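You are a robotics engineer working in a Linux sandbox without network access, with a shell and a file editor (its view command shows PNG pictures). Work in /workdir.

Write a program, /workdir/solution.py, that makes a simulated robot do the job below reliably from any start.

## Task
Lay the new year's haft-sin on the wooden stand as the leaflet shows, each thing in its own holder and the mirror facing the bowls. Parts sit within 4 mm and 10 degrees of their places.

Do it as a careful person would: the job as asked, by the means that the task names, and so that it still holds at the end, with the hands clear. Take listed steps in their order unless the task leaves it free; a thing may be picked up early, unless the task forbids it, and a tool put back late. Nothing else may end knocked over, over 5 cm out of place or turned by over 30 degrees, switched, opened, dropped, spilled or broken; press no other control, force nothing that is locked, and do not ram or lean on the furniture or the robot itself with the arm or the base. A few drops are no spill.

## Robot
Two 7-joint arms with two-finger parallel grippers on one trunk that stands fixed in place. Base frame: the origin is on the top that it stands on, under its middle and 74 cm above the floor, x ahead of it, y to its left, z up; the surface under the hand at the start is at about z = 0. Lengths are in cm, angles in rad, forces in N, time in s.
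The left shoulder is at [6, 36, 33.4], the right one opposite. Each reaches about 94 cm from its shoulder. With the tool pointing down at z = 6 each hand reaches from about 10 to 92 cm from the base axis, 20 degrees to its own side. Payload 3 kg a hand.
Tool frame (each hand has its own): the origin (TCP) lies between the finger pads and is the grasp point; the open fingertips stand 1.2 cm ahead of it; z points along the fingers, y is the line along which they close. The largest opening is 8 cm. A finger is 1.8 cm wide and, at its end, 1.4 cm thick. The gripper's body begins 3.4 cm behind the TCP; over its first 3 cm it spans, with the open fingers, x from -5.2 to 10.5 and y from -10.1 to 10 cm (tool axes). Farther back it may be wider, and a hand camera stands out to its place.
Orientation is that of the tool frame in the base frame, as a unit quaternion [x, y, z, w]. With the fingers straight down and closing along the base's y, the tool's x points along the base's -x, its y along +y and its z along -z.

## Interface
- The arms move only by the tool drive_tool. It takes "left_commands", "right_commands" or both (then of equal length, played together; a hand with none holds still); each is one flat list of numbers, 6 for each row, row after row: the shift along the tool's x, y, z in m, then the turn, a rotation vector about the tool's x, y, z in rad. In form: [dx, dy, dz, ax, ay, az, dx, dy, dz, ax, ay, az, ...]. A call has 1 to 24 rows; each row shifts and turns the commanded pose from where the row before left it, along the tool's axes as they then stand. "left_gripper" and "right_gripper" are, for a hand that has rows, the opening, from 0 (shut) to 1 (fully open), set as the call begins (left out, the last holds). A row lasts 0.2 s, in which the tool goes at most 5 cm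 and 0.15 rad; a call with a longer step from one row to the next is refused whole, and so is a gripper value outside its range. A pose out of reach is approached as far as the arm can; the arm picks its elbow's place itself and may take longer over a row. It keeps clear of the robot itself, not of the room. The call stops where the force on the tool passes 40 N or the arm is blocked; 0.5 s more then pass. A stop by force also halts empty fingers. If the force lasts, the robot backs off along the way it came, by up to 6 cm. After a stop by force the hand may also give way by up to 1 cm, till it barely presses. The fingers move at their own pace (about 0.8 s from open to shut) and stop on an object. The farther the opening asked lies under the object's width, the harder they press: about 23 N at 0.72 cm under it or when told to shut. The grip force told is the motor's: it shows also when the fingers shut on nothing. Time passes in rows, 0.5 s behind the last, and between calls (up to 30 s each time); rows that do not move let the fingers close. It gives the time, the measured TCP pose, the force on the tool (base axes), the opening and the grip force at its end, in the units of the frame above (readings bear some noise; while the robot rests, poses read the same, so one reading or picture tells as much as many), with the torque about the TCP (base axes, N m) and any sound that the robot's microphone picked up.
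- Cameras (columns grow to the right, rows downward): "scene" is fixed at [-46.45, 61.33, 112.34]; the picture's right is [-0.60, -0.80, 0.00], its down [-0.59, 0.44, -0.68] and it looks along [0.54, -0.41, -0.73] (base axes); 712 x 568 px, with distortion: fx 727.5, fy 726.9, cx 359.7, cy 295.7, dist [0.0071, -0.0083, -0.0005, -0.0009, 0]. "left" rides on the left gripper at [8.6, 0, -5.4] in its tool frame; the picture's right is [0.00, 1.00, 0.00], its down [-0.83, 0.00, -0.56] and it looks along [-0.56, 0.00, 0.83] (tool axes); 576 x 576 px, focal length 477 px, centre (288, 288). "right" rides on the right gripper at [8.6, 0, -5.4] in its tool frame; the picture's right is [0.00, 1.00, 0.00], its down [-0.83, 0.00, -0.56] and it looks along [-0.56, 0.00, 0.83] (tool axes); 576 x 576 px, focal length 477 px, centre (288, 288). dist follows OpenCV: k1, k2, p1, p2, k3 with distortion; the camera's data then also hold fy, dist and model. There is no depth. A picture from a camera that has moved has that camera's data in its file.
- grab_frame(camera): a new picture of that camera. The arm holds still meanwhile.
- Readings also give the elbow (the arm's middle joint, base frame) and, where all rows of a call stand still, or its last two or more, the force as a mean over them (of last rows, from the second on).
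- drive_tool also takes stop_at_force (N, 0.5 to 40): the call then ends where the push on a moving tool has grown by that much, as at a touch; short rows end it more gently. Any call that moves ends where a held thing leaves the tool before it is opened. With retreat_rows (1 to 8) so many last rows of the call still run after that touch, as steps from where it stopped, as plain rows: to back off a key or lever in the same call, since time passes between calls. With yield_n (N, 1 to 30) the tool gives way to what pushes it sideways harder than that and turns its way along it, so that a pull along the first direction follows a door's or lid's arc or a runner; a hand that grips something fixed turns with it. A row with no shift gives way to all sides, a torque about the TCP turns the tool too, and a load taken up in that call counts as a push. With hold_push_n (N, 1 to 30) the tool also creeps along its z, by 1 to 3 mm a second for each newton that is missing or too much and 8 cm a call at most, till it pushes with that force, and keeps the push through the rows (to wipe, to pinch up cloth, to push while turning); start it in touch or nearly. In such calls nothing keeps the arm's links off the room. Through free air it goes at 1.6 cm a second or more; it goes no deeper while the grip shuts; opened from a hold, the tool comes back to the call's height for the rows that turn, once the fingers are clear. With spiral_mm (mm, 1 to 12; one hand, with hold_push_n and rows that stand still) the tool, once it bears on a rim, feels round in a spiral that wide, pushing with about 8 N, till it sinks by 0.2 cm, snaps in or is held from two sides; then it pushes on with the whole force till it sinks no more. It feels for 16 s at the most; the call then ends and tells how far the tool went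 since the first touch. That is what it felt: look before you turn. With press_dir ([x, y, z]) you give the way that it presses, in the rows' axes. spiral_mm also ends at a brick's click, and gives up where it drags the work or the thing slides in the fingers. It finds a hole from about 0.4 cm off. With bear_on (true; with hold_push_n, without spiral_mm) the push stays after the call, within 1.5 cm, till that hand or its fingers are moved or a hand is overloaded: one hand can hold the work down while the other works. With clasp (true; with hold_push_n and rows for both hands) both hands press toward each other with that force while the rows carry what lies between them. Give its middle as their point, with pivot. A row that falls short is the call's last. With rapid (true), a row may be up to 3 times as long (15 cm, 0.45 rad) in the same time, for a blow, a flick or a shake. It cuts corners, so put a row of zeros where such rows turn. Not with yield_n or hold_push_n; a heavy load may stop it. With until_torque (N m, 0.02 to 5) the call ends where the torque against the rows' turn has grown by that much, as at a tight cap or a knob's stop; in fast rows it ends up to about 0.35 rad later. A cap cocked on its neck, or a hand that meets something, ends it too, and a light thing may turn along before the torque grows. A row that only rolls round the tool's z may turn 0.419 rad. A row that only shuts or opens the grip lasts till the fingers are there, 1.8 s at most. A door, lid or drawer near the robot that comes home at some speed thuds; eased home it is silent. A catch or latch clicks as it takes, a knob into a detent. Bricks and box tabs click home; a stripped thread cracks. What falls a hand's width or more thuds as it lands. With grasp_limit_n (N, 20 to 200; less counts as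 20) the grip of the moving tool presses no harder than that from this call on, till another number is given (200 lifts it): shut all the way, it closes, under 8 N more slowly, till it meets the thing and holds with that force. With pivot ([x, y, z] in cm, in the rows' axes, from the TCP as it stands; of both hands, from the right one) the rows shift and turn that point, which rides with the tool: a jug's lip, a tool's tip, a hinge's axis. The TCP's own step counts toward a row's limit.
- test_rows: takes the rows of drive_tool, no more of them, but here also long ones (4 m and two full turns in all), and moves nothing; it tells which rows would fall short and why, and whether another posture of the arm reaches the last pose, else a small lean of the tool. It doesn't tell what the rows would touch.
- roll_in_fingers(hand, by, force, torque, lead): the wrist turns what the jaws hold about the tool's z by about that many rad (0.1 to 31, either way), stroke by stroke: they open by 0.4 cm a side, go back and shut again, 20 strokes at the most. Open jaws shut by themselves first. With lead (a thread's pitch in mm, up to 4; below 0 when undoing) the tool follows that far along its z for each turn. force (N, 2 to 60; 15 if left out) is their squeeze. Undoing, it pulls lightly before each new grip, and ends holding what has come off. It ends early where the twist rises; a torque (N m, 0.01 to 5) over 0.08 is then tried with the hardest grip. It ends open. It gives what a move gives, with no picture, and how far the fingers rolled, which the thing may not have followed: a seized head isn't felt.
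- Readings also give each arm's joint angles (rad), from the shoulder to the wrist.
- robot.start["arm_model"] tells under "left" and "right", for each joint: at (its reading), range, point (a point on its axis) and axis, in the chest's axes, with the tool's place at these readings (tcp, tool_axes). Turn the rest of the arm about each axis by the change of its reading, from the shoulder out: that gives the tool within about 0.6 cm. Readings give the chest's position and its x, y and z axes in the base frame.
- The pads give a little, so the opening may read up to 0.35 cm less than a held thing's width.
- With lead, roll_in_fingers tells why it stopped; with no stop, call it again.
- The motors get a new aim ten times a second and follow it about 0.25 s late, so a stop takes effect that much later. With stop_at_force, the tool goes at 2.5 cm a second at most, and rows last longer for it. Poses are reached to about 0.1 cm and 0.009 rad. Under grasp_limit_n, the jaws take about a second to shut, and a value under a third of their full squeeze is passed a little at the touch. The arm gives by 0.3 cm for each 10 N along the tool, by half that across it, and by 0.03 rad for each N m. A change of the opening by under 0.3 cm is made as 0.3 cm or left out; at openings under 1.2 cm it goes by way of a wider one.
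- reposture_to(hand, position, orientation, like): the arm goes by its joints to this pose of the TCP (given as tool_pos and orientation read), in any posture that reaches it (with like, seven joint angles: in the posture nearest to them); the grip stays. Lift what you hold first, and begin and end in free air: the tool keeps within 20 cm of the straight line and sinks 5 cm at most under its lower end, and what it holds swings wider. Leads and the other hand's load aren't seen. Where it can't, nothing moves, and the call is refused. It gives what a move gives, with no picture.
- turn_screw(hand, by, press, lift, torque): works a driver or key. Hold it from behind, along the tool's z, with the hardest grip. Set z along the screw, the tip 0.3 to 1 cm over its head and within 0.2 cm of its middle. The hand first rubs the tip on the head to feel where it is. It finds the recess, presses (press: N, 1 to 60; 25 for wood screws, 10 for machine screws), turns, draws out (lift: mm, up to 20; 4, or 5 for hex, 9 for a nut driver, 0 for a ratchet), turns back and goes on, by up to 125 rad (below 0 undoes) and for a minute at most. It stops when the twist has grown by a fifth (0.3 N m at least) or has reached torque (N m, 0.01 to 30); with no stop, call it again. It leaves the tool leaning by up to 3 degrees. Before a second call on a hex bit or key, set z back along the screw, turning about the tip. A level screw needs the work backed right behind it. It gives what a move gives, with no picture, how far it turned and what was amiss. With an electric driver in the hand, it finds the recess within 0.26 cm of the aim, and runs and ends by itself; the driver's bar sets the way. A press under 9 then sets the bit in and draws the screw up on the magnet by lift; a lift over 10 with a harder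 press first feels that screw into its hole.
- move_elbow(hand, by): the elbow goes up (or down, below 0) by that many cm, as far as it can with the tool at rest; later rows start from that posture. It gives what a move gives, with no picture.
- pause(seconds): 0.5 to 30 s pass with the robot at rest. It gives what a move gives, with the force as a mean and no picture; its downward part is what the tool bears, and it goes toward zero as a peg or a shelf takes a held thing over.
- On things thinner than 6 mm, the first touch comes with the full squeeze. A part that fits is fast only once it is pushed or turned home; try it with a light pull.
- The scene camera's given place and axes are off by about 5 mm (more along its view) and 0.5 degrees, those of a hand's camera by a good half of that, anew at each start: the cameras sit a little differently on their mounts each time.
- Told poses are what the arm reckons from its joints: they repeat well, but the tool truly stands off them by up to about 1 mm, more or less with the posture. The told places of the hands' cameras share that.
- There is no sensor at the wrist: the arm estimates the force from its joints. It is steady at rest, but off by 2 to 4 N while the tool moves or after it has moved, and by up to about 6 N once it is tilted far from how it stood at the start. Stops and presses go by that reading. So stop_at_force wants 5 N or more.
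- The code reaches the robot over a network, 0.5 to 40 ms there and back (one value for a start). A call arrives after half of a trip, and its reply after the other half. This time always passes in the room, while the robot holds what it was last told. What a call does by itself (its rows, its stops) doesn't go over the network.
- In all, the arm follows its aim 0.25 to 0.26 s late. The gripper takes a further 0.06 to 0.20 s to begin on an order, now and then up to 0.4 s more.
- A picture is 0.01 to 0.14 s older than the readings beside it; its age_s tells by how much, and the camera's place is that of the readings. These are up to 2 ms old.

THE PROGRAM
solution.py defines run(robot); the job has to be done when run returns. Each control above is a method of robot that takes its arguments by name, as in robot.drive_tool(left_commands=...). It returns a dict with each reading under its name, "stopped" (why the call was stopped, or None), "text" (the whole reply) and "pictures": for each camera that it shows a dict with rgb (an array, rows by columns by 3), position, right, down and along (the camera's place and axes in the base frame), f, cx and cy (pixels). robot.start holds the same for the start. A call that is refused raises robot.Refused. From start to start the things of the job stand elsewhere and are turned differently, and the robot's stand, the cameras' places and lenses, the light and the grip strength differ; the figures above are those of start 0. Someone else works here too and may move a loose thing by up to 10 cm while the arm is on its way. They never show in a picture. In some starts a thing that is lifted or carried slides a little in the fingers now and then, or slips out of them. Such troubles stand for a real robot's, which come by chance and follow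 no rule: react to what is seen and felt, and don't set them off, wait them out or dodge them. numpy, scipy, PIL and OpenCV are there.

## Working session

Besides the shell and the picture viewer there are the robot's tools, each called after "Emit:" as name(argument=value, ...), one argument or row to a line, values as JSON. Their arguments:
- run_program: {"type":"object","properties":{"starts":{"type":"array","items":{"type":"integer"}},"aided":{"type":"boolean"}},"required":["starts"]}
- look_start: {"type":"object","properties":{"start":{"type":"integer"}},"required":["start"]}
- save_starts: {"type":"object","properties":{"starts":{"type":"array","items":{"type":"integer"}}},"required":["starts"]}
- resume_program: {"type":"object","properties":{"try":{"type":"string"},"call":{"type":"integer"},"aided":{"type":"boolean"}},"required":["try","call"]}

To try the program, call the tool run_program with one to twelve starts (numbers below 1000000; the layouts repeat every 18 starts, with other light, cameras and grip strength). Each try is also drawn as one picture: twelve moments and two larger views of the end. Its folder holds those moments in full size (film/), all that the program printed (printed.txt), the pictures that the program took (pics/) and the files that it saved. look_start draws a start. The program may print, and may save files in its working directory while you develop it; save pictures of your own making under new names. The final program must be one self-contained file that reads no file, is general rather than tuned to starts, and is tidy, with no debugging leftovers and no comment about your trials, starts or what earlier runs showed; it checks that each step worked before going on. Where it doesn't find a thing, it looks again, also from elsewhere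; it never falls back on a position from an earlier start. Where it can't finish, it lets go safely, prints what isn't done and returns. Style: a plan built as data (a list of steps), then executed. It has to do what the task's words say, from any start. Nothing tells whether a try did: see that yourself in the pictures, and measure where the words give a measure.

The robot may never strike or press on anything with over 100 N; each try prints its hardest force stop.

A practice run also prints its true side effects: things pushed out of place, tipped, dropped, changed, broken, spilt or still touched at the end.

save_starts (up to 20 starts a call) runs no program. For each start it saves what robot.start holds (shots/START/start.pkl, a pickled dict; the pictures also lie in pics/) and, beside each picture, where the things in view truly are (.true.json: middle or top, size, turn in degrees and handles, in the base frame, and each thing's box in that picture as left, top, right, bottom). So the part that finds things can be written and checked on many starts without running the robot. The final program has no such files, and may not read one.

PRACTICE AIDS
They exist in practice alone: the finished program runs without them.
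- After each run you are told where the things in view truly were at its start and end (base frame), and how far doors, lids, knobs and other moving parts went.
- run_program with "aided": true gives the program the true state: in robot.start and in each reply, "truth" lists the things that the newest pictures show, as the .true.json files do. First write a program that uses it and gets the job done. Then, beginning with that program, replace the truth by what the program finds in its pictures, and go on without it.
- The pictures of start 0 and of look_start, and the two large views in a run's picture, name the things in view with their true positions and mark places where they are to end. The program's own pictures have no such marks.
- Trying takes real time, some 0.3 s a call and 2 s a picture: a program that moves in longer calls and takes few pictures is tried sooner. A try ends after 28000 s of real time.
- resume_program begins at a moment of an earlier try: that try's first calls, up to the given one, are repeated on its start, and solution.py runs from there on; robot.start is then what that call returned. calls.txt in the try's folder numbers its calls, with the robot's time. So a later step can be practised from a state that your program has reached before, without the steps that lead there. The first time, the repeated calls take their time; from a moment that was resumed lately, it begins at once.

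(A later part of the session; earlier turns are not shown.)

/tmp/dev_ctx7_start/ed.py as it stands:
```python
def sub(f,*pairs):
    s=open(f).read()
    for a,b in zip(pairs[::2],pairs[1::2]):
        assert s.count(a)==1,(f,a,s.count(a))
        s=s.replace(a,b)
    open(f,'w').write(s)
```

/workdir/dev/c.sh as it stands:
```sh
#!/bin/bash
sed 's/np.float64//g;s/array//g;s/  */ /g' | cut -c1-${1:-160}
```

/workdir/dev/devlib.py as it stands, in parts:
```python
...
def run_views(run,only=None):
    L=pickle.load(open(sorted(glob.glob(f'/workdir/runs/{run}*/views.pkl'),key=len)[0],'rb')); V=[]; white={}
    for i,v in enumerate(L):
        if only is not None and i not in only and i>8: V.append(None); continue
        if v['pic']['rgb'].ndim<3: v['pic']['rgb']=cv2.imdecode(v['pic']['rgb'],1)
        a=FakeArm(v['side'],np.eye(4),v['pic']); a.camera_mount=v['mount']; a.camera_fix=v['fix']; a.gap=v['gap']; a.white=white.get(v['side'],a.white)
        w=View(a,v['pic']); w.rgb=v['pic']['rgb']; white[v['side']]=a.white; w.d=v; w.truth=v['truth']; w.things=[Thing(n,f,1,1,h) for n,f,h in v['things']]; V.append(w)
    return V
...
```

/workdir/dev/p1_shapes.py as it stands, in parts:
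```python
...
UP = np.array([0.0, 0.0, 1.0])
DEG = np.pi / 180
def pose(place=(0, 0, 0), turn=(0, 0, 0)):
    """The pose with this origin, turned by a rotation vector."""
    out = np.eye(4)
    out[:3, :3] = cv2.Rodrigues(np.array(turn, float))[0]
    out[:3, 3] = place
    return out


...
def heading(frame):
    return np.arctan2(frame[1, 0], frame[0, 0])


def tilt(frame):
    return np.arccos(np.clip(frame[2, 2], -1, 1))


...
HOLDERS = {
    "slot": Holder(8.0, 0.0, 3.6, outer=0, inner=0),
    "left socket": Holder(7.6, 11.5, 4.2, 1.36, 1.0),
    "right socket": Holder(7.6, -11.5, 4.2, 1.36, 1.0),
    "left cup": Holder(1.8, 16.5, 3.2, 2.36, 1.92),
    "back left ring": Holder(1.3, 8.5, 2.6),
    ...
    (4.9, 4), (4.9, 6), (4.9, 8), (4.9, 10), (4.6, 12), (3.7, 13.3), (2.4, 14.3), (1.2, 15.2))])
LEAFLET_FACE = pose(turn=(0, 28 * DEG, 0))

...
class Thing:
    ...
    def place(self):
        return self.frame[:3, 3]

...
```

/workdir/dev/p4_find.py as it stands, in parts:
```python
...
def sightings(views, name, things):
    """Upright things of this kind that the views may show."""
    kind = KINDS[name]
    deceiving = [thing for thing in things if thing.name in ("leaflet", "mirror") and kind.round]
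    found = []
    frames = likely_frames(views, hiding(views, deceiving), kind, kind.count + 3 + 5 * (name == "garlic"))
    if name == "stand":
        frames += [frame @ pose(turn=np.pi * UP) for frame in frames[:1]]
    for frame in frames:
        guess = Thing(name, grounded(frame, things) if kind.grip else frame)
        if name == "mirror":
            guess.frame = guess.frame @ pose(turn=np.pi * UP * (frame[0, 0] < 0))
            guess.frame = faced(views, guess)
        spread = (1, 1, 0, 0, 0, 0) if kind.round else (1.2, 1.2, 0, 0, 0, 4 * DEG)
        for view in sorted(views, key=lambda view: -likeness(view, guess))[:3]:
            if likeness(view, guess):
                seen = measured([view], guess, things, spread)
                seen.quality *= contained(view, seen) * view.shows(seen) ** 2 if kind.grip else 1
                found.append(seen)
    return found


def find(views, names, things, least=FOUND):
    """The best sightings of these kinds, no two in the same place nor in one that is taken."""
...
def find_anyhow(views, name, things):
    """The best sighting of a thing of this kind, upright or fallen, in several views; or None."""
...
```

View /workdir/dev/a.png

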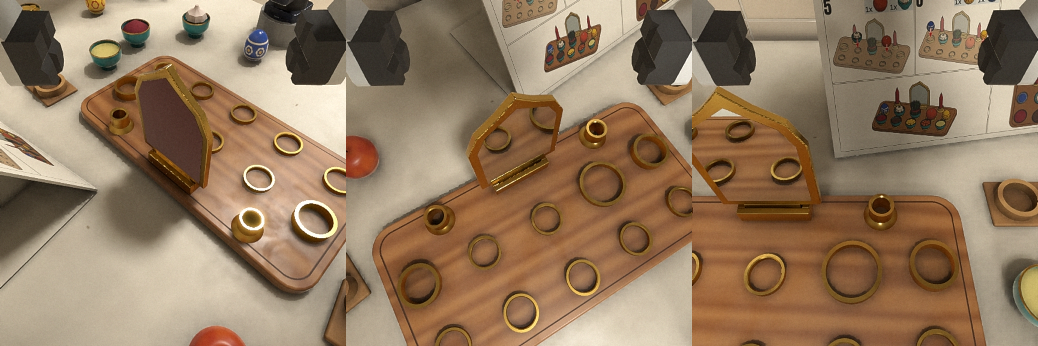

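```bash
cd /workdir/dev; export OMP_NUM_THREADS=1 OPENBLAS_NUM_THREADS=1; python - <<'EOF'
from ed import sub
sub('p4_find.py','''        frames += [frame @ pose(turn=np.pi * UP) for frame in frames[:1]]
''','''        frames += [frame @ pose(turn=np.pi * UP) for frame in frames[:1]]
    if name == "mirror":
        frames += [thing.frame @ pose(MIRROR_SEATS[thing.name]) for thing in things if thing.name in MIRROR_SEATS]
''')
sub('p1_shapes.py','''LEAFLET_FACE =''','''MIRROR_SEATS = {"stand": (HOLDERS["slot"].x, 0, 0), "rack": (1.8, 0, 0)}     # where else it can't stand
LEAFLET_FACE =''')
EOF
./build.sh; cat > t_mir2.py <<'EOF'
from devlib import *
V=run_views('039_start132',only=range(22,32)); things=V[27].things
for ids in ([26,27],[28,29],[23,24,25]):
    vs=[V[i] for i in ids]
    print([(s.place.round(1).tolist(),round(heading(s.frame)/DEG),round(s.quality,2)) for s in find(vs,['mirror'],things,0)]); s=find_anyhow(vs,'mirror',things); print(s and (s.place,s.middle,tilt(s.frame)/DEG,heading(s.frame)/DEG,s.quality))
EOF
python t_mir2.py; grep -n "TROUBLE\|FOUND\|stopped\|  route.*app\|NOT SEATED\|sits False\|^LAY apple" ../runs/039_start123/trace.txt | grep -v refused | ./c.sh 135 | sed -n '8,70p'
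```

```text
[([41.9, 9.9, 1.8], -2, np.float64(0.54))]
(array([41.16, 10.  ,  1.8 ]), array([41.67,  9.98, 10.08]), np.float64(3.4872435552216885), np.float64(0.06205644105512019), np.float32(0.675))
[([41.3, 10.4, 1.8], 3, np.float64(0.62))]
(array([41.3 ,  9.88,  1.8 ]), array([41.71,  9.88, 10.09]), np.float64(2.8168030707068414), np.float64(-0.2812658169861855), np.float32(0.6574219))
[([42.0, 9.9, 1.8], -1, np.float64(1.0))]
(array([41.13, 10.06,  1.8 ]), array([41.66, 10.05, 10.08]), np.float64(3.6856964189864403), np.float64(0.05403070683417781), np.float64(1.0))
82: FOUND [51.03 0.17 4.4 ] tilt 0 az 0 q1.00 a0.70 err [ 0.03 -0.03 0. ] truetilt 0 v 82
92:LAY apple back right ring t 884.1 call 491
93: route apple ('left', ([56.48, 14.47, 16.7 , 40. , 0. ]), ([ 34.5 , -18.57, 16.7 , 36. , 0. ]), (6.7), 2.8, 0.0) cpu 111
96: TROUBLE OWN DROP apple [56.2 14.53 21.61]
97: TROUBLE the apple has slipped in the fingers or out of them t 921.7 call 514 0.0 8.0
102: FOUND [54.44 13.98 2.58] tilt 68 az -154 q1.00 a0.91 err [ 0.04 -0.02 1.61] truetilt 68 v 102
113:LAY apple back right ring t 1060.8 call 590
114: TROUBLE PUSHED apple [ 4.5 -7.79 0. ] [([56.41, 10.52, 8.6 ]), ([ 9.72, -88.56, 38.53])]
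115: TROUBLE own push t 1086.6 call 600
120: FOUND [58.6 7.58 2.56] tilt 68 az -143 q1.00 a0.83 err [ 0.1 -0.02 1.59] truetilt 68 v 116
131:LAY apple back right ring t 1198.3 call 660
135: route apple ('left', ([ 58.36, 7.4 , 18.29, -143.49, -36. ]), ([ 34.5 , -18.57, 18.29, -256. , 10.8 ]), (14.2), 2.9, (0.0)) cpu 18
138:LAY apple back right ring t 1289.1 call 689
140: FOUND [ 34.4 -18.28 4.41] tilt 28 az 111 q1.00 a0.83 err [ 0. -0.08 1.32] truetilt 34 v 126
141: route apple ('left', ([ 34.35, -18.14, 14.71, 266.81, 4. ]), ([ 34.39, -18.64, 14.71, 212. , -21.55]), (11.8), 2.9, (0.3)) cpu 204
143: stopped drive_tool stopped in row 2 (left hand): the force on the tool changed by as much as w
145: TROUBLE the apple has slipped in the fingers or out of them t 1373.9 call 732 6.48 8.0
159:LAY apple back right ring t 1484.3 call 790
160: route apple ('left', ([ 34.26, -18.08, 14.75, 266.29, 4. ]), ([ 34.28, -18.7 , 14.75, 212. , -21.45]), (11.3), 2.9, (0.6)) cpu 221
162: stopped drive_tool stopped in row 2 (left hand): the force on the tool changed by as much as w
164: TROUBLE the apple has slipped in the fingers or out of them t 1524.5 call 809 6.48 8.0
178:LAY apple back right ring t 1647.2 call 875
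179: route apple ('left', ([ 34.27, -18.1 , 14.74, 266.46, 4. ]), ([ 34.36, -18.66, 14.74, 212. , -21.26]), (11.6), 2.9, (0.4)) cpu 238
181: stopped drive_tool stopped in row 2 (left hand): the force on the tool changed by as much as w
183: TROUBLE the apple has slipped in the fingers or out of them t 1687.7 call 894 6.48 8.0
197:LAY apple back right ring t 1797.3 call 952
198: route apple ('left', ([ 34.23, -18.1 , 14.46, 265.88, 4. ]), ([ 34.32, -18.68, 14.46, 212. , -21.36]), (11.4), 2.9, (0.5)) cpu 252
200: stopped drive_tool stopped in row 2 (left hand): the force on the tool changed by as much as w
202: TROUBLE the apple has slipped in the fingers or out of them t 1837.2 call 971 6.48 8.0
216:LAY apple back right ring t 1970.9 call 1042
217: route apple ('left', ([ 34.26, -18.1 , 14.71, 265.32, 4. ]), ([ 34.39, -18.64, 14.71, 212. , -21.17]), (11.8), 2.9, (0.3)) cpu 268
219: stopped drive_tool stopped in row 2 (left hand): the force on the tool changed by as much as w
221: TROUBLE the apple has slipped in the fingers or out of them t 2010.5 call 1060 6.48 8.0
235:LAY apple back right ring t 2130.3 call 1126
236: route apple ('left', ([ 34.21, -18.11, 14.74, 286.52, -1. ]), ([ 34.5 , -18.57, 14.74, 204. , -28.04]), (11.9), 2.9, (0.0)) cpu 28
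238: stopped drive_tool stopped in row 1 (left hand): the force on the tool changed by as much as w
240: TROUBLE the apple has slipped in the fingers or out of them t 2169.9 call 1145 6.48 8.0
245: sits False mirror off [-0.11 -0.04 -0. ] tilt 0.7 q0.28
247: sits False mirror off [-0.61 0.05 -0.11] tilt 3.8 q0.90
256: FOUND [ 40.55 -10.01 10.09] tilt 3 az 178 q0.78 a0.66 err [-0.05 -0.01 0. ] truetilt 4 v 215
258: sits False mirror off [-0.61 0.04 -0.09] tilt 3.8 q0.90
271:LAY apple back right ring t 2367.5 call 1260
272: route apple ('left', ([ 34.35, -18.16, 16.87, 287.11, 4. ]), ([ 34.35, -18.66, 16.87, 212. , -22.28]), (10.5), 2.9, (0.4)) cpu 308
273: stopped drive_tool stopped in row 1 (left hand): the force on the tool changed by as much as w
274: TROUBLE the left hand did not arrive: stopped in row 1 (left hand): the force on the tool changed by as much as was asked; the com
288:LAY apple back right ring t 2485.4 call 1322
289: route apple ('left', ([ 34.15, -18.11, 16.65, 288.22, -1. ]), ([ 34.5 , -18.57, 16.65, 200. , -26.73]), (10.2), 2.9, (0.0)) cpu 32
291: stopped drive_tool stopped in row 1 (left hand): the force on the tool changed by as much as w
293: TROUBLE the apple has slipped in the fingers or out of them t 2524.2 call 1341 6.48 8.0
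304: sits False mirror off [-0.1 -0.06 0. ] tilt 1.3 q0.25
306: sits False mirror off [-0.62 0.06 -0.09] tilt 3.7 q0.88
309: FOUND [41.04 -9.77 9.99] tilt 9 az -166 q0.67 a0.47 err [0.54 0.13 0. ] truetilt 4 v 258
312: stopped drive_tool stopped in row 1 (right hand): the force on the tool changed by as much as 
313: TROUBLE the fingers did not get hold of the mirror t 2719.5 call 1454 7.96 2.3
318: FOUND [40.72 -9.96 10.1 ] tilt 0 az 0 q0.75 a0.56 err [ 0.22 -0.06 0. ] truetilt 4 v 273
328: TROUBLE the mirror is not under the hand t 2817.6 call 1514
333: FOUND [39.89 -9.99 9.18] tilt 4 az -179 q0.67 a0.55 err [-0.61 -0.09 -0.9 ] truetilt 4 v 288
350: touch miss [ 0.05 0.05 -0.74] gap 0.8 NOT SEATED
357: touch miss [ 0. 0.09 -0.81] gap 0.8 NOT SEATED
364: touch miss [ 0.01 0.05 -0.75] gap 0.8 NOT SEATED
371: touch miss [-0.04 0.03 -0.76] gap 0.8 NOT SEATED
378: touch miss [-0.01 -0.02 -0.76] gap 0.8 NOT SEATED
385: touch miss [-0.01 0.02 -0.81] gap 0.8 NOT SEATED
```

```bash
cd /workdir; ls; ls runs | tail -20; wc -l dev/p*.py
```

```text
dev
pics
runs
shots
solution.py
start0
034_start103
036_start100
037_start110
037_start111
037_start112
037_start113
037_start114
037_start115
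038_start111
038_start115
038_start121
038_start122
038_start123
038_start124
039_start111
039_start115
039_start121
039_start123
039_start131
039_start132
   448 dev/p1_shapes.py
   281 dev/p2_arm.py
   246 dev/p3_sight.py
   242 dev/p4_find.py
   390 dev/p5_route.py
   270 dev/p6_scene.py
   317 dev/p7_job.py
  2194 total
[ctx9] bowls: real play ~0.1-0.12, first touch enters only 60%; garlic topples if released on rim. prior z (from grasp) good to 0.05, fitted z/tilt is noise; bottom touch <0.15, rim >0.4. t_touch.py/t_touch2.py stats
[ctx9] other 025 issues: s13 garlic lost at (32,34) search very long; s9 left arm NO TRAVEL to PARKED from [-0.24 1.08 1.86 2.39 -1.67 1.93 -0.98]; right arm refusals for postures with q3~1.3,q2~-1.2; s8 garlic search matched apple
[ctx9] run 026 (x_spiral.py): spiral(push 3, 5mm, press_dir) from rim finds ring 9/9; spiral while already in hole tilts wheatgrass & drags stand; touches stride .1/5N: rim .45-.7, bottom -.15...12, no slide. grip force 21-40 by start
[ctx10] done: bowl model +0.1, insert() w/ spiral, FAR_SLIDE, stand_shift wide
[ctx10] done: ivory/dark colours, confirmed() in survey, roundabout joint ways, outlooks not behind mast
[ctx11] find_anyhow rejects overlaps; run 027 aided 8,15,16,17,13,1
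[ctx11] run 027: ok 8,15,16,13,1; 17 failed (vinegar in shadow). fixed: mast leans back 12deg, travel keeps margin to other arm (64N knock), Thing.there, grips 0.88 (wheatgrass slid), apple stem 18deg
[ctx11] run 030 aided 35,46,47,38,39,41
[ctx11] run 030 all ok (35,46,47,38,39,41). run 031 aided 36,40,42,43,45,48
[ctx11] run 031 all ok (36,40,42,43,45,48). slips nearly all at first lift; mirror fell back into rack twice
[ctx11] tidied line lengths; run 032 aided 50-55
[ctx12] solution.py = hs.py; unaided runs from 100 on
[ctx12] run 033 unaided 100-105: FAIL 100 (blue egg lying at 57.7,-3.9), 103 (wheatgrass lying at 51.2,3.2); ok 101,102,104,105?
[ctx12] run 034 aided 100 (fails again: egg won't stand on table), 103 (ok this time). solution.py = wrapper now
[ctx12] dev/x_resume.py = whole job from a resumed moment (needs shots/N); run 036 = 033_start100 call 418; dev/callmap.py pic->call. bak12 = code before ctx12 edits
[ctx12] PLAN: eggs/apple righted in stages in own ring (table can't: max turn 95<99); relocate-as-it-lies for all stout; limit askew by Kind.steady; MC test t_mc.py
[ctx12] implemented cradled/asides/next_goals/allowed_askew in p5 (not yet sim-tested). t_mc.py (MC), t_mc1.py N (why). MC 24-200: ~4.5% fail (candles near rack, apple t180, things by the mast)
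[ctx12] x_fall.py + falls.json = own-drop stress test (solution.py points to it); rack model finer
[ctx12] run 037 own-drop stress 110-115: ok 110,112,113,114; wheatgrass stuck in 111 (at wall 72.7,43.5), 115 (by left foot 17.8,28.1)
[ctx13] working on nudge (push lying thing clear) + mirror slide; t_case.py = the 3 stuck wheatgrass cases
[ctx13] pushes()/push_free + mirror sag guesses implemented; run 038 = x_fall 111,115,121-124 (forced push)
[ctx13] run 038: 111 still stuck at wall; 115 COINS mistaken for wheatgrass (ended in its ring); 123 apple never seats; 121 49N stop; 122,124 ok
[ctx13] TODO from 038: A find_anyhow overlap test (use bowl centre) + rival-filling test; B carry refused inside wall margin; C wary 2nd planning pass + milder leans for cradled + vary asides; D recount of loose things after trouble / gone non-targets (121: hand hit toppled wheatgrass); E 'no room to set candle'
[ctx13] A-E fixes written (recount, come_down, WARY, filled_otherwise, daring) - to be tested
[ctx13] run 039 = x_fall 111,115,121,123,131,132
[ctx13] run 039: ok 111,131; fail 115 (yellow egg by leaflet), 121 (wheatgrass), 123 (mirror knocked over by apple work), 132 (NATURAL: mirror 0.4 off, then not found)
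```

```bash
cd /workdir/dev; cat p7_job.py
```

```text
# ------------------------------------------------------------------------------ doing the job

HOVER = 2.5                        # of a foot over its holder, where both are measured
TOUCH, BUMP = 6.0, 10.0            # forces in N that end a move: one that seeks a touch, one that shouldn't
SEAT_TRIES = [(0, 0), (0, 0), (1, 0), (-1, 0), (0, 1), (0, -1), (2, 0), (-2, 0)]   # across and along the jaws
FAR_SLIDE = (0.8, 0.15, 0.7, 0.04, 0.15, 0.04)         # how far a thing may have slid in the jaws
SAG = 5.0                          # how much lower it may hang once the jaws have caught it again
ATTEMPTS = 14                      # for each step of the plan
IN_PLACE = (0.3, 0.37)             # how far a laid thing may be off: at first, and once it was laid anew
UPRIGHT = 8 * DEG


class Job(Scene):
    """Takes the things to their holders."""

    def __init__(self, robot):
        super().__init__(robot)
        self.attempts, self.layings, self.shifts = Counter(), Counter(), Counter()

    def goal(self, holder):
        return self.named("stand").frame @ pose((HOLDERS[holder].x, HOLDERS[holder].y, STAND_TOP))

    def undone(self):
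        return [step for step in PLAN if all(thing.holder != step["holder"] for thing in self.things)]

    def line_up(self, thing, goal):
        """Bring a hand over the thing, in a posture from which it can reach the goal; gives its route."""
        doubted = []
        for _ in range(5):
            planned = [other.middle for other in self.things]
            for route in (route for margin in (0.0, WARY)
                          for route in varied(plan_routes(self.arms, thing, goal, self.things, margin))):
                self.take_over(route.arm)
                if self.travel(route.arm, route.joints) and route.arm.can_follow(route.path):
                    break
            else:
                return None
            gone = [other for other in self.refresh(picture(route.arm)) if other not in doubted]
            doubted += gone
            self.recount(gone)
            if self.missing(MOVABLE):
                raise Trouble(f"the {self.missing(MOVABLE)[0]} is not where it was seen")
            if not gone and np.abs(np.subtract([other.middle for other in self.things], planned)).max() < 0.8:
                return route
        raise Trouble(f"the things round the {thing.name} keep moving")

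    def pick(self, route, thing):
        """Grasp the thing; gives its frame in the tool's."""
        arm, hold, yaw = route.arm, route.hold, route.carry[0, 3]
        come_down(arm, backed(hold.tool(thing, yaw), ENTRY), hold.gap)
        seen = remeasured([picture(arm)], thing, self.things, 0.4)
        if not seen.there:
            self.lose(thing, thing.middle)
            raise Trouble(f"the {thing.name} is not under the hand")
        thing.frame, thing.holder = seen.frame, None
        grasp = hold.tool(thing, yaw)
        arm.move([backed(grasp, ENTRY - 1)])
        if not arm.drive([grasp], stop_at_force=BUMP):
            arm.set_gap(0)
        if not grips(arm, thing):
            self.lose(thing, thing.middle)
            let_go(arm, hold)
            raise Trouble(f"the fingers did not get hold of the {thing.name}")
        return hold.held(thing, arm.tool)

    def watch(self, arm, thing, count):
        """Up to this many views by the other hand of what this one holds, low and along the jaws."""
        watcher = self.other(arm)
        screens = [ball(point, 0.5) for point in moved(arm.tool, HAND_BODY)]
        screens += [ball(*one) for one in zip(arm.chain.balls(arm.joints[None])[1][0], LINK_RADII)]
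        outlooks = self.outlooks(watcher, thing.place + 1.5 * UP, (24, 30, 38, 46), (0, 10, 20, 30), screens)
        outlooks.sort(key=lambda one: one.cost - 14 * (one.along @ arm.tool[:3, 1]) ** 2)
        return self.views_from(watcher, outlooks, count, apart=28 * DEG)

    def sight_in_hand(self, arm, thing, held, goal, watched):
        """Measure the held thing against the stand; gives its frame in the tool's, and the goal.

        The grasp tells its height better than views do, unless both hands' show that it has slid.
        """
        thing.frame = arm.tool @ held
        views = self.watch(arm, thing, watched) if watched else []
        check_grip(arm, thing)
        own = picture(arm)
        tool, shift = own.tool, self.stand_shift(own, goal)
        for view in views:
            view.screens += [part for part in (*own.screens, moved(tool, HAND_BODY))
                             if view.depth(part).min() < view.depth(tool[:3, 3])]
            view.told = shift @ np.linalg.inv(self.stand_shift(view, goal)) @ view.told
        thing.frame = tool @ held
        seen = measured([own, *views], thing, self.things, thing.kind.slide, level(tool))
        seen.frame = shifted(seen.frame, (thing.middle - seen.middle) * UP)
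        guesses = [replace(thing, frame=shifted(thing.frame, -sag * UP))
                   for sag in ([0] if thing.kind.stout else np.arange(0, SAG - 1, 1.2)) if views]
        slid = max((measured([own, *views], guess, self.things, FAR_SLIDE, level(tool)) for guess in guesses),
                   key=lambda one: one.agreed, default=seen)
        thing.frame = slid.frame if slid.agreed > seen.agreed + 0.25 else seen.frame
        return np.linalg.inv(tool) @ thing.frame, shift @ goal

    def setting(self, route, thing, held, goal):
        """The tool pose, turned as little as may be, that sets what it holds at the goal.

        Where that is tight the hand goes round the thing, or leaves it askew to settle by itself.
        """
        arm, kind, carried = route.arm, thing.kind, route.arm.tool @ held
        turn = (turn_onto(carried[:3, 2], goal[:3, 2]) if kind.round
                else carried[:3, :3] @ turn_between(carried, goal))
        ways = list(product(np.arange(-24, 25, 4) * DEG if kind.round else [0], (1, 0.5, 0)))
        tools = np.array([pose(turn=yaw * UP) @ pose(turn=share * turn) @ arm.tool for yaw, share in ways])
        tools = shifted(tools, goal[:3, 3] - (tools @ held)[:, :3, 3])
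        solids = [TABLE] + [solid for other in self.things if other is not thing for solid in other.solids()]
        postures, reached = arm.chain.follow(np.tile(arm.joints, (len(tools), 1)), tools[:, None])
        links = arm.chain.room(postures[:, 0], [], WALL, solids)[1]
        askew = np.linalg.norm(turn) * (25 if kind.stout else 400)
        costs = (squeeze(hand_room(tools, route.hold.gap, solids), -0.15, 0.8) + squeeze(links, 0, 2)
                 + 9 * ~reached + [4 * abs(yaw) + (1 - share) * askew for yaw, share in ways])
        if costs.min() == np.inf:
            raise Trouble(f"the hand has no room to set the {thing.name} down as it holds it")
        return tools[np.argmin(costs)]

    def seat(self, route, thing, grasped, holder):
        """Lower the thing into the holder; where it does not go in, lift it, look again and try anew."""
        arm, kind, rim = route.arm, thing.kind, HOLDERS[holder].top - STAND_TOP
        held, seen = grasped, self.goal(holder)
        for tried, aside in enumerate(SEAT_TRIES):
            arm.move([shifted(self.setting(route, thing, held, seen), (rim + HOVER) * UP)], stride=2.0)
            watched = min(kind.watched + tried, 2)
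            held, seen = self.sight_in_hand(arm, thing, grasped, self.goal(holder), watched)
            aim = shifted(seen, kind.leeway * level(arm.tool)[:3, :2] @ aside)
            arm.move([shifted(self.setting(route, thing, held, aim), (rim + HOVER - 0.5) * UP)], stride=0.8)
            seated = insert(arm, shifted(arm.tool, aim[:3, 3] - (arm.tool @ held)[:3, 3]), rim, kind.footed)
            check_grip(arm, thing)
            thing.frame = arm.tool @ held
            if seated:
                return
            arm.move([shifted(arm.tool, UP)])
        raise Trouble(f"the {thing.name} does not go down into its place")

    def bring(self, route, thing, holder=None):
        """Take the thing into the holder, or else to the table; after trouble put back what is held."""
        arm, way = route.arm, tool_pose(route.carry)
        held = self.pick(route, thing)
        grasp, origin = arm.tool, thing.frame
        try:
            arm.move([at_height(grasp, way[0, 2, 3])], stride=1.5)
            check_grip(arm, thing)
            arm.move(way, stride=3.0, swing=0.1)
            check_grip(arm, thing)
            if holder:
                self.seat(route, thing, held, holder)
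            else:
                set_down(arm, [], route.release)
                check_grip(arm, thing)
                thing.frame = route.release @ held
        except Trouble:
            arm.call("pause", seconds=1)
            self.take_over(arm)
            if arm.gap > 0.3:
                nearest = np.argmin(np.linalg.norm(way[:, :2, 3] - arm.tool[:2, 3], axis=1))
                back = shifted(way[nearest::-1], SAG * UP)
                set_down(arm, [at_height(arm.tool, back[0, 2, 3]), *back], grasp)
                thing.frame = origin
                let_go(arm, route.hold)
            else:
                self.lose(thing, arm.tool[:3, 3])
            raise
        self.take_over(arm)
        if lies(origin) and not holder:
            self.lose(thing, thing.middle)
        let_go(arm, route.hold)

    def sits(self, thing, holder, views, spread):
        """Whether the views, each set right by the stand, show the thing in the holder."""
        if not views:
            return False
        goal = self.goal(holder)
        for view in views:
            view.told = np.linalg.inv(self.stand_shift(view, goal)) @ view.told
        thing.frame, wanted = goal, replace(thing, frame=goal).middle
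        seen = measured(views, thing, self.things, spread, pose(wanted))
        thing.frame, thing.quality = faced(views, seen), seen.quality
        off = thing.middle - wanted
        return (seen.there and max(np.hypot(*off[:2]), abs(off[2])) < IN_PLACE[self.layings[holder] > 1]
                and np.linalg.norm(turn_between(goal, thing.frame)) < UPRIGHT)

    def check(self, thing, holder, views):
        """Whether the thing sits in the holder; where the views leave a doubt, look round it."""
        thing.frame = self.goal(holder)
        laid = (self.sits(thing, holder, views, (0.3, 0.3, 0, 0.03, 0.03, 0)) and thing.quality > 0.8
                or self.sits(thing, holder, self.look_round(thing.middle, 3), (0.6, 0.6, 0.5, 0.12, 0.12, 0)))
        thing.holder = holder if laid else None
        return laid

    def push_free(self, thing):
        """Push the thing into the open with shut fingers, if they can get behind it; gives its shift."""
        for arm, joints, first, last in islice(pushes(self.arms, thing, self.things), 8):
            entry = backed(first, ENTRY)
            self.take_over(arm)
            if self.travel(arm, joints) and arm.can_follow([entry, first, last, way_out(last)[-1]]):
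                come_down(arm, entry, 0.0)
                arm.drive([first, last], stride=1.0, stop_at_force=BUMP)
                arm.move([backed(arm.tool, ENTRY)], stride=1.0)
                return last[:3, 3] - first[:3, 3]
        return np.zeros(3)

    def make_way(self, thing, goal):
        """Set the thing, or one in its way, down where that frees a route to the goal; or else push it."""
        for mover, spot in islice(detours(self.arms, thing, goal, self.things, self.shifts), 4):
            route = self.line_up(mover, spot)
            if route:
                self.shifts[mover.name] += lies(spot)
                return self.bring(route, mover)
        self.lose(thing, thing.middle + self.push_free(thing))
        raise Trouble(f"no arm can take the {thing.name} to its place from where it was")

    def attempt(self, name, holder):
        """Try once to get a thing of this kind into the holder, or to clear the way for that."""
        self.find_lost()
        goal = self.goal(holder)
        thing = min((thing for thing in self.things if thing.name == name and not thing.holder),
                    key=lambda thing: np.linalg.norm(thing.place - goal[:3, 3]) - 1e3 * lies(thing.frame))
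        if np.linalg.norm(thing.place - goal[:3, 3]) < IN_PLACE[1] and tilt(thing.frame) < UPRIGHT:
            found = thing.frame
            if self.check(thing, holder, []):
                return
            thing.frame = found
        route = None if toppled(thing) else self.line_up(thing, goal)
        if not route:
            return self.make_way(thing, goal)
        self.bring(route, thing, holder)
        self.layings[holder] += 1
        if not self.check(thing, holder, [picture(route.arm)]):
            self.lose(thing, goal[:3, 3])

    def inspect(self):
        """Look over the stand and the loose things, and strike out what no longer sits in its holder."""
        views = self.review_stand(4)
        self.recount(self.loose(), views)
        self.find_lost()
        for thing in [thing for thing in self.things if thing.holder]:
            showing = [view for view in views if view.shows(thing, self.things) > 0.5]
            if not self.check(thing, thing.holder, showing):
                self.lose(thing, thing.middle)

    def execute(self):
        """Work at the first step of the plan that isn't done; inspect after trouble and at the end."""
        while self.undone():
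            step = self.undone()[0]
            self.attempts[step["holder"]] += 1
            if self.attempts[step["holder"]] > ATTEMPTS:
                raise DeadEnd(f"the {step['thing']} does not come to sit in the {step['holder']}")
            try:
                self.attempt(step["thing"], step["holder"])
            except Trouble:
                self.inspect()
            else:
                if not self.undone():
                    self.inspect()


def level(tool):
    """A level frame at the TCP, with y along the jaws."""
    return pose(tool[:3, 3], np.arctan2(-tool[0, 1], tool[1, 1]) * UP)


def grips(arm, thing):
    widest = thing.kind.width + (1.3 if thing.kind.cradled and lies(thing.frame) else 0.4)
    return 0.88 * thing.kind.width < arm.gap < widest


def check_grip(arm, thing):
    if not grips(arm, thing):
        raise Trouble(f"the {thing.name} has slipped in the fingers or out of them")


def come_down(arm, entry, gap):
    """Lower the empty hand to a pose, gently where it could meet something that was put there meanwhile."""
    arm.move([at_height(entry, TRAVEL_HEIGHT), at_height(entry, max(entry[2, 3], 13.0))], gap=gap)
    arm.move([entry], stop_at_force=BUMP)


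def insert(arm, tool, rim, footed):
    """Lower the hand gently to a pose; tells whether its load came to stand there and not on the rim."""
    def height():
        return (arm.tool[2, 3] - tool[2, 3]) / rim

    touched = (arm.drive([shifted(tool, (rim + 0.3) * UP)], stride=0.4, stop_at_force=TOUCH)
               or arm.drive([shifted(tool, -0.8 * UP)], stride=(rim + 1.3) / 23, stop_at_force=TOUCH))
    if touched and footed and 0.3 < height() < 1.2:
        sank = arm.drive([arm.tool], hold_push_n=3, spiral_mm=5, press_dir=(-UP @ tool[:3, :3]).tolist())
        return height() < (0.55 if sank else 0.3)
    return touched and height() < 0.3


def set_down(arm, way, tool):
    """Take the hand along a way to just over a pose, and lower it till what it holds touches."""
    arm.drive([*way, shifted(tool, (SAG + 1) * UP)], stride=2.0, swing=0.1)
    arm.drive([at_height(arm.tool, tool[2, 3] - 1)], stride=0.2, stop_at_force=TOUCH)


def let_go(arm, hold):
    """Open the fingers a little, so that the thing settles between them, then wide, and draw them back."""
    arm.set_gap(arm.gap + 0.47)
    arm.set_gap(hold.gap)
    arm.move([backed(arm.tool, ENTRY)], stride=1.0)


def run(robot):
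    job = Job(robot)
    try:
        job.survey()
        job.execute()
    except (Trouble, DeadEnd) as reason:
        print(f"Stopped: {reason}.")
    for arm in job.arms:
        job.travel(arm, PARKED)
    for step in job.undone():
        print(f"Not done: step {step['step']}, the {step['thing']} into the {step['holder']}.")
```

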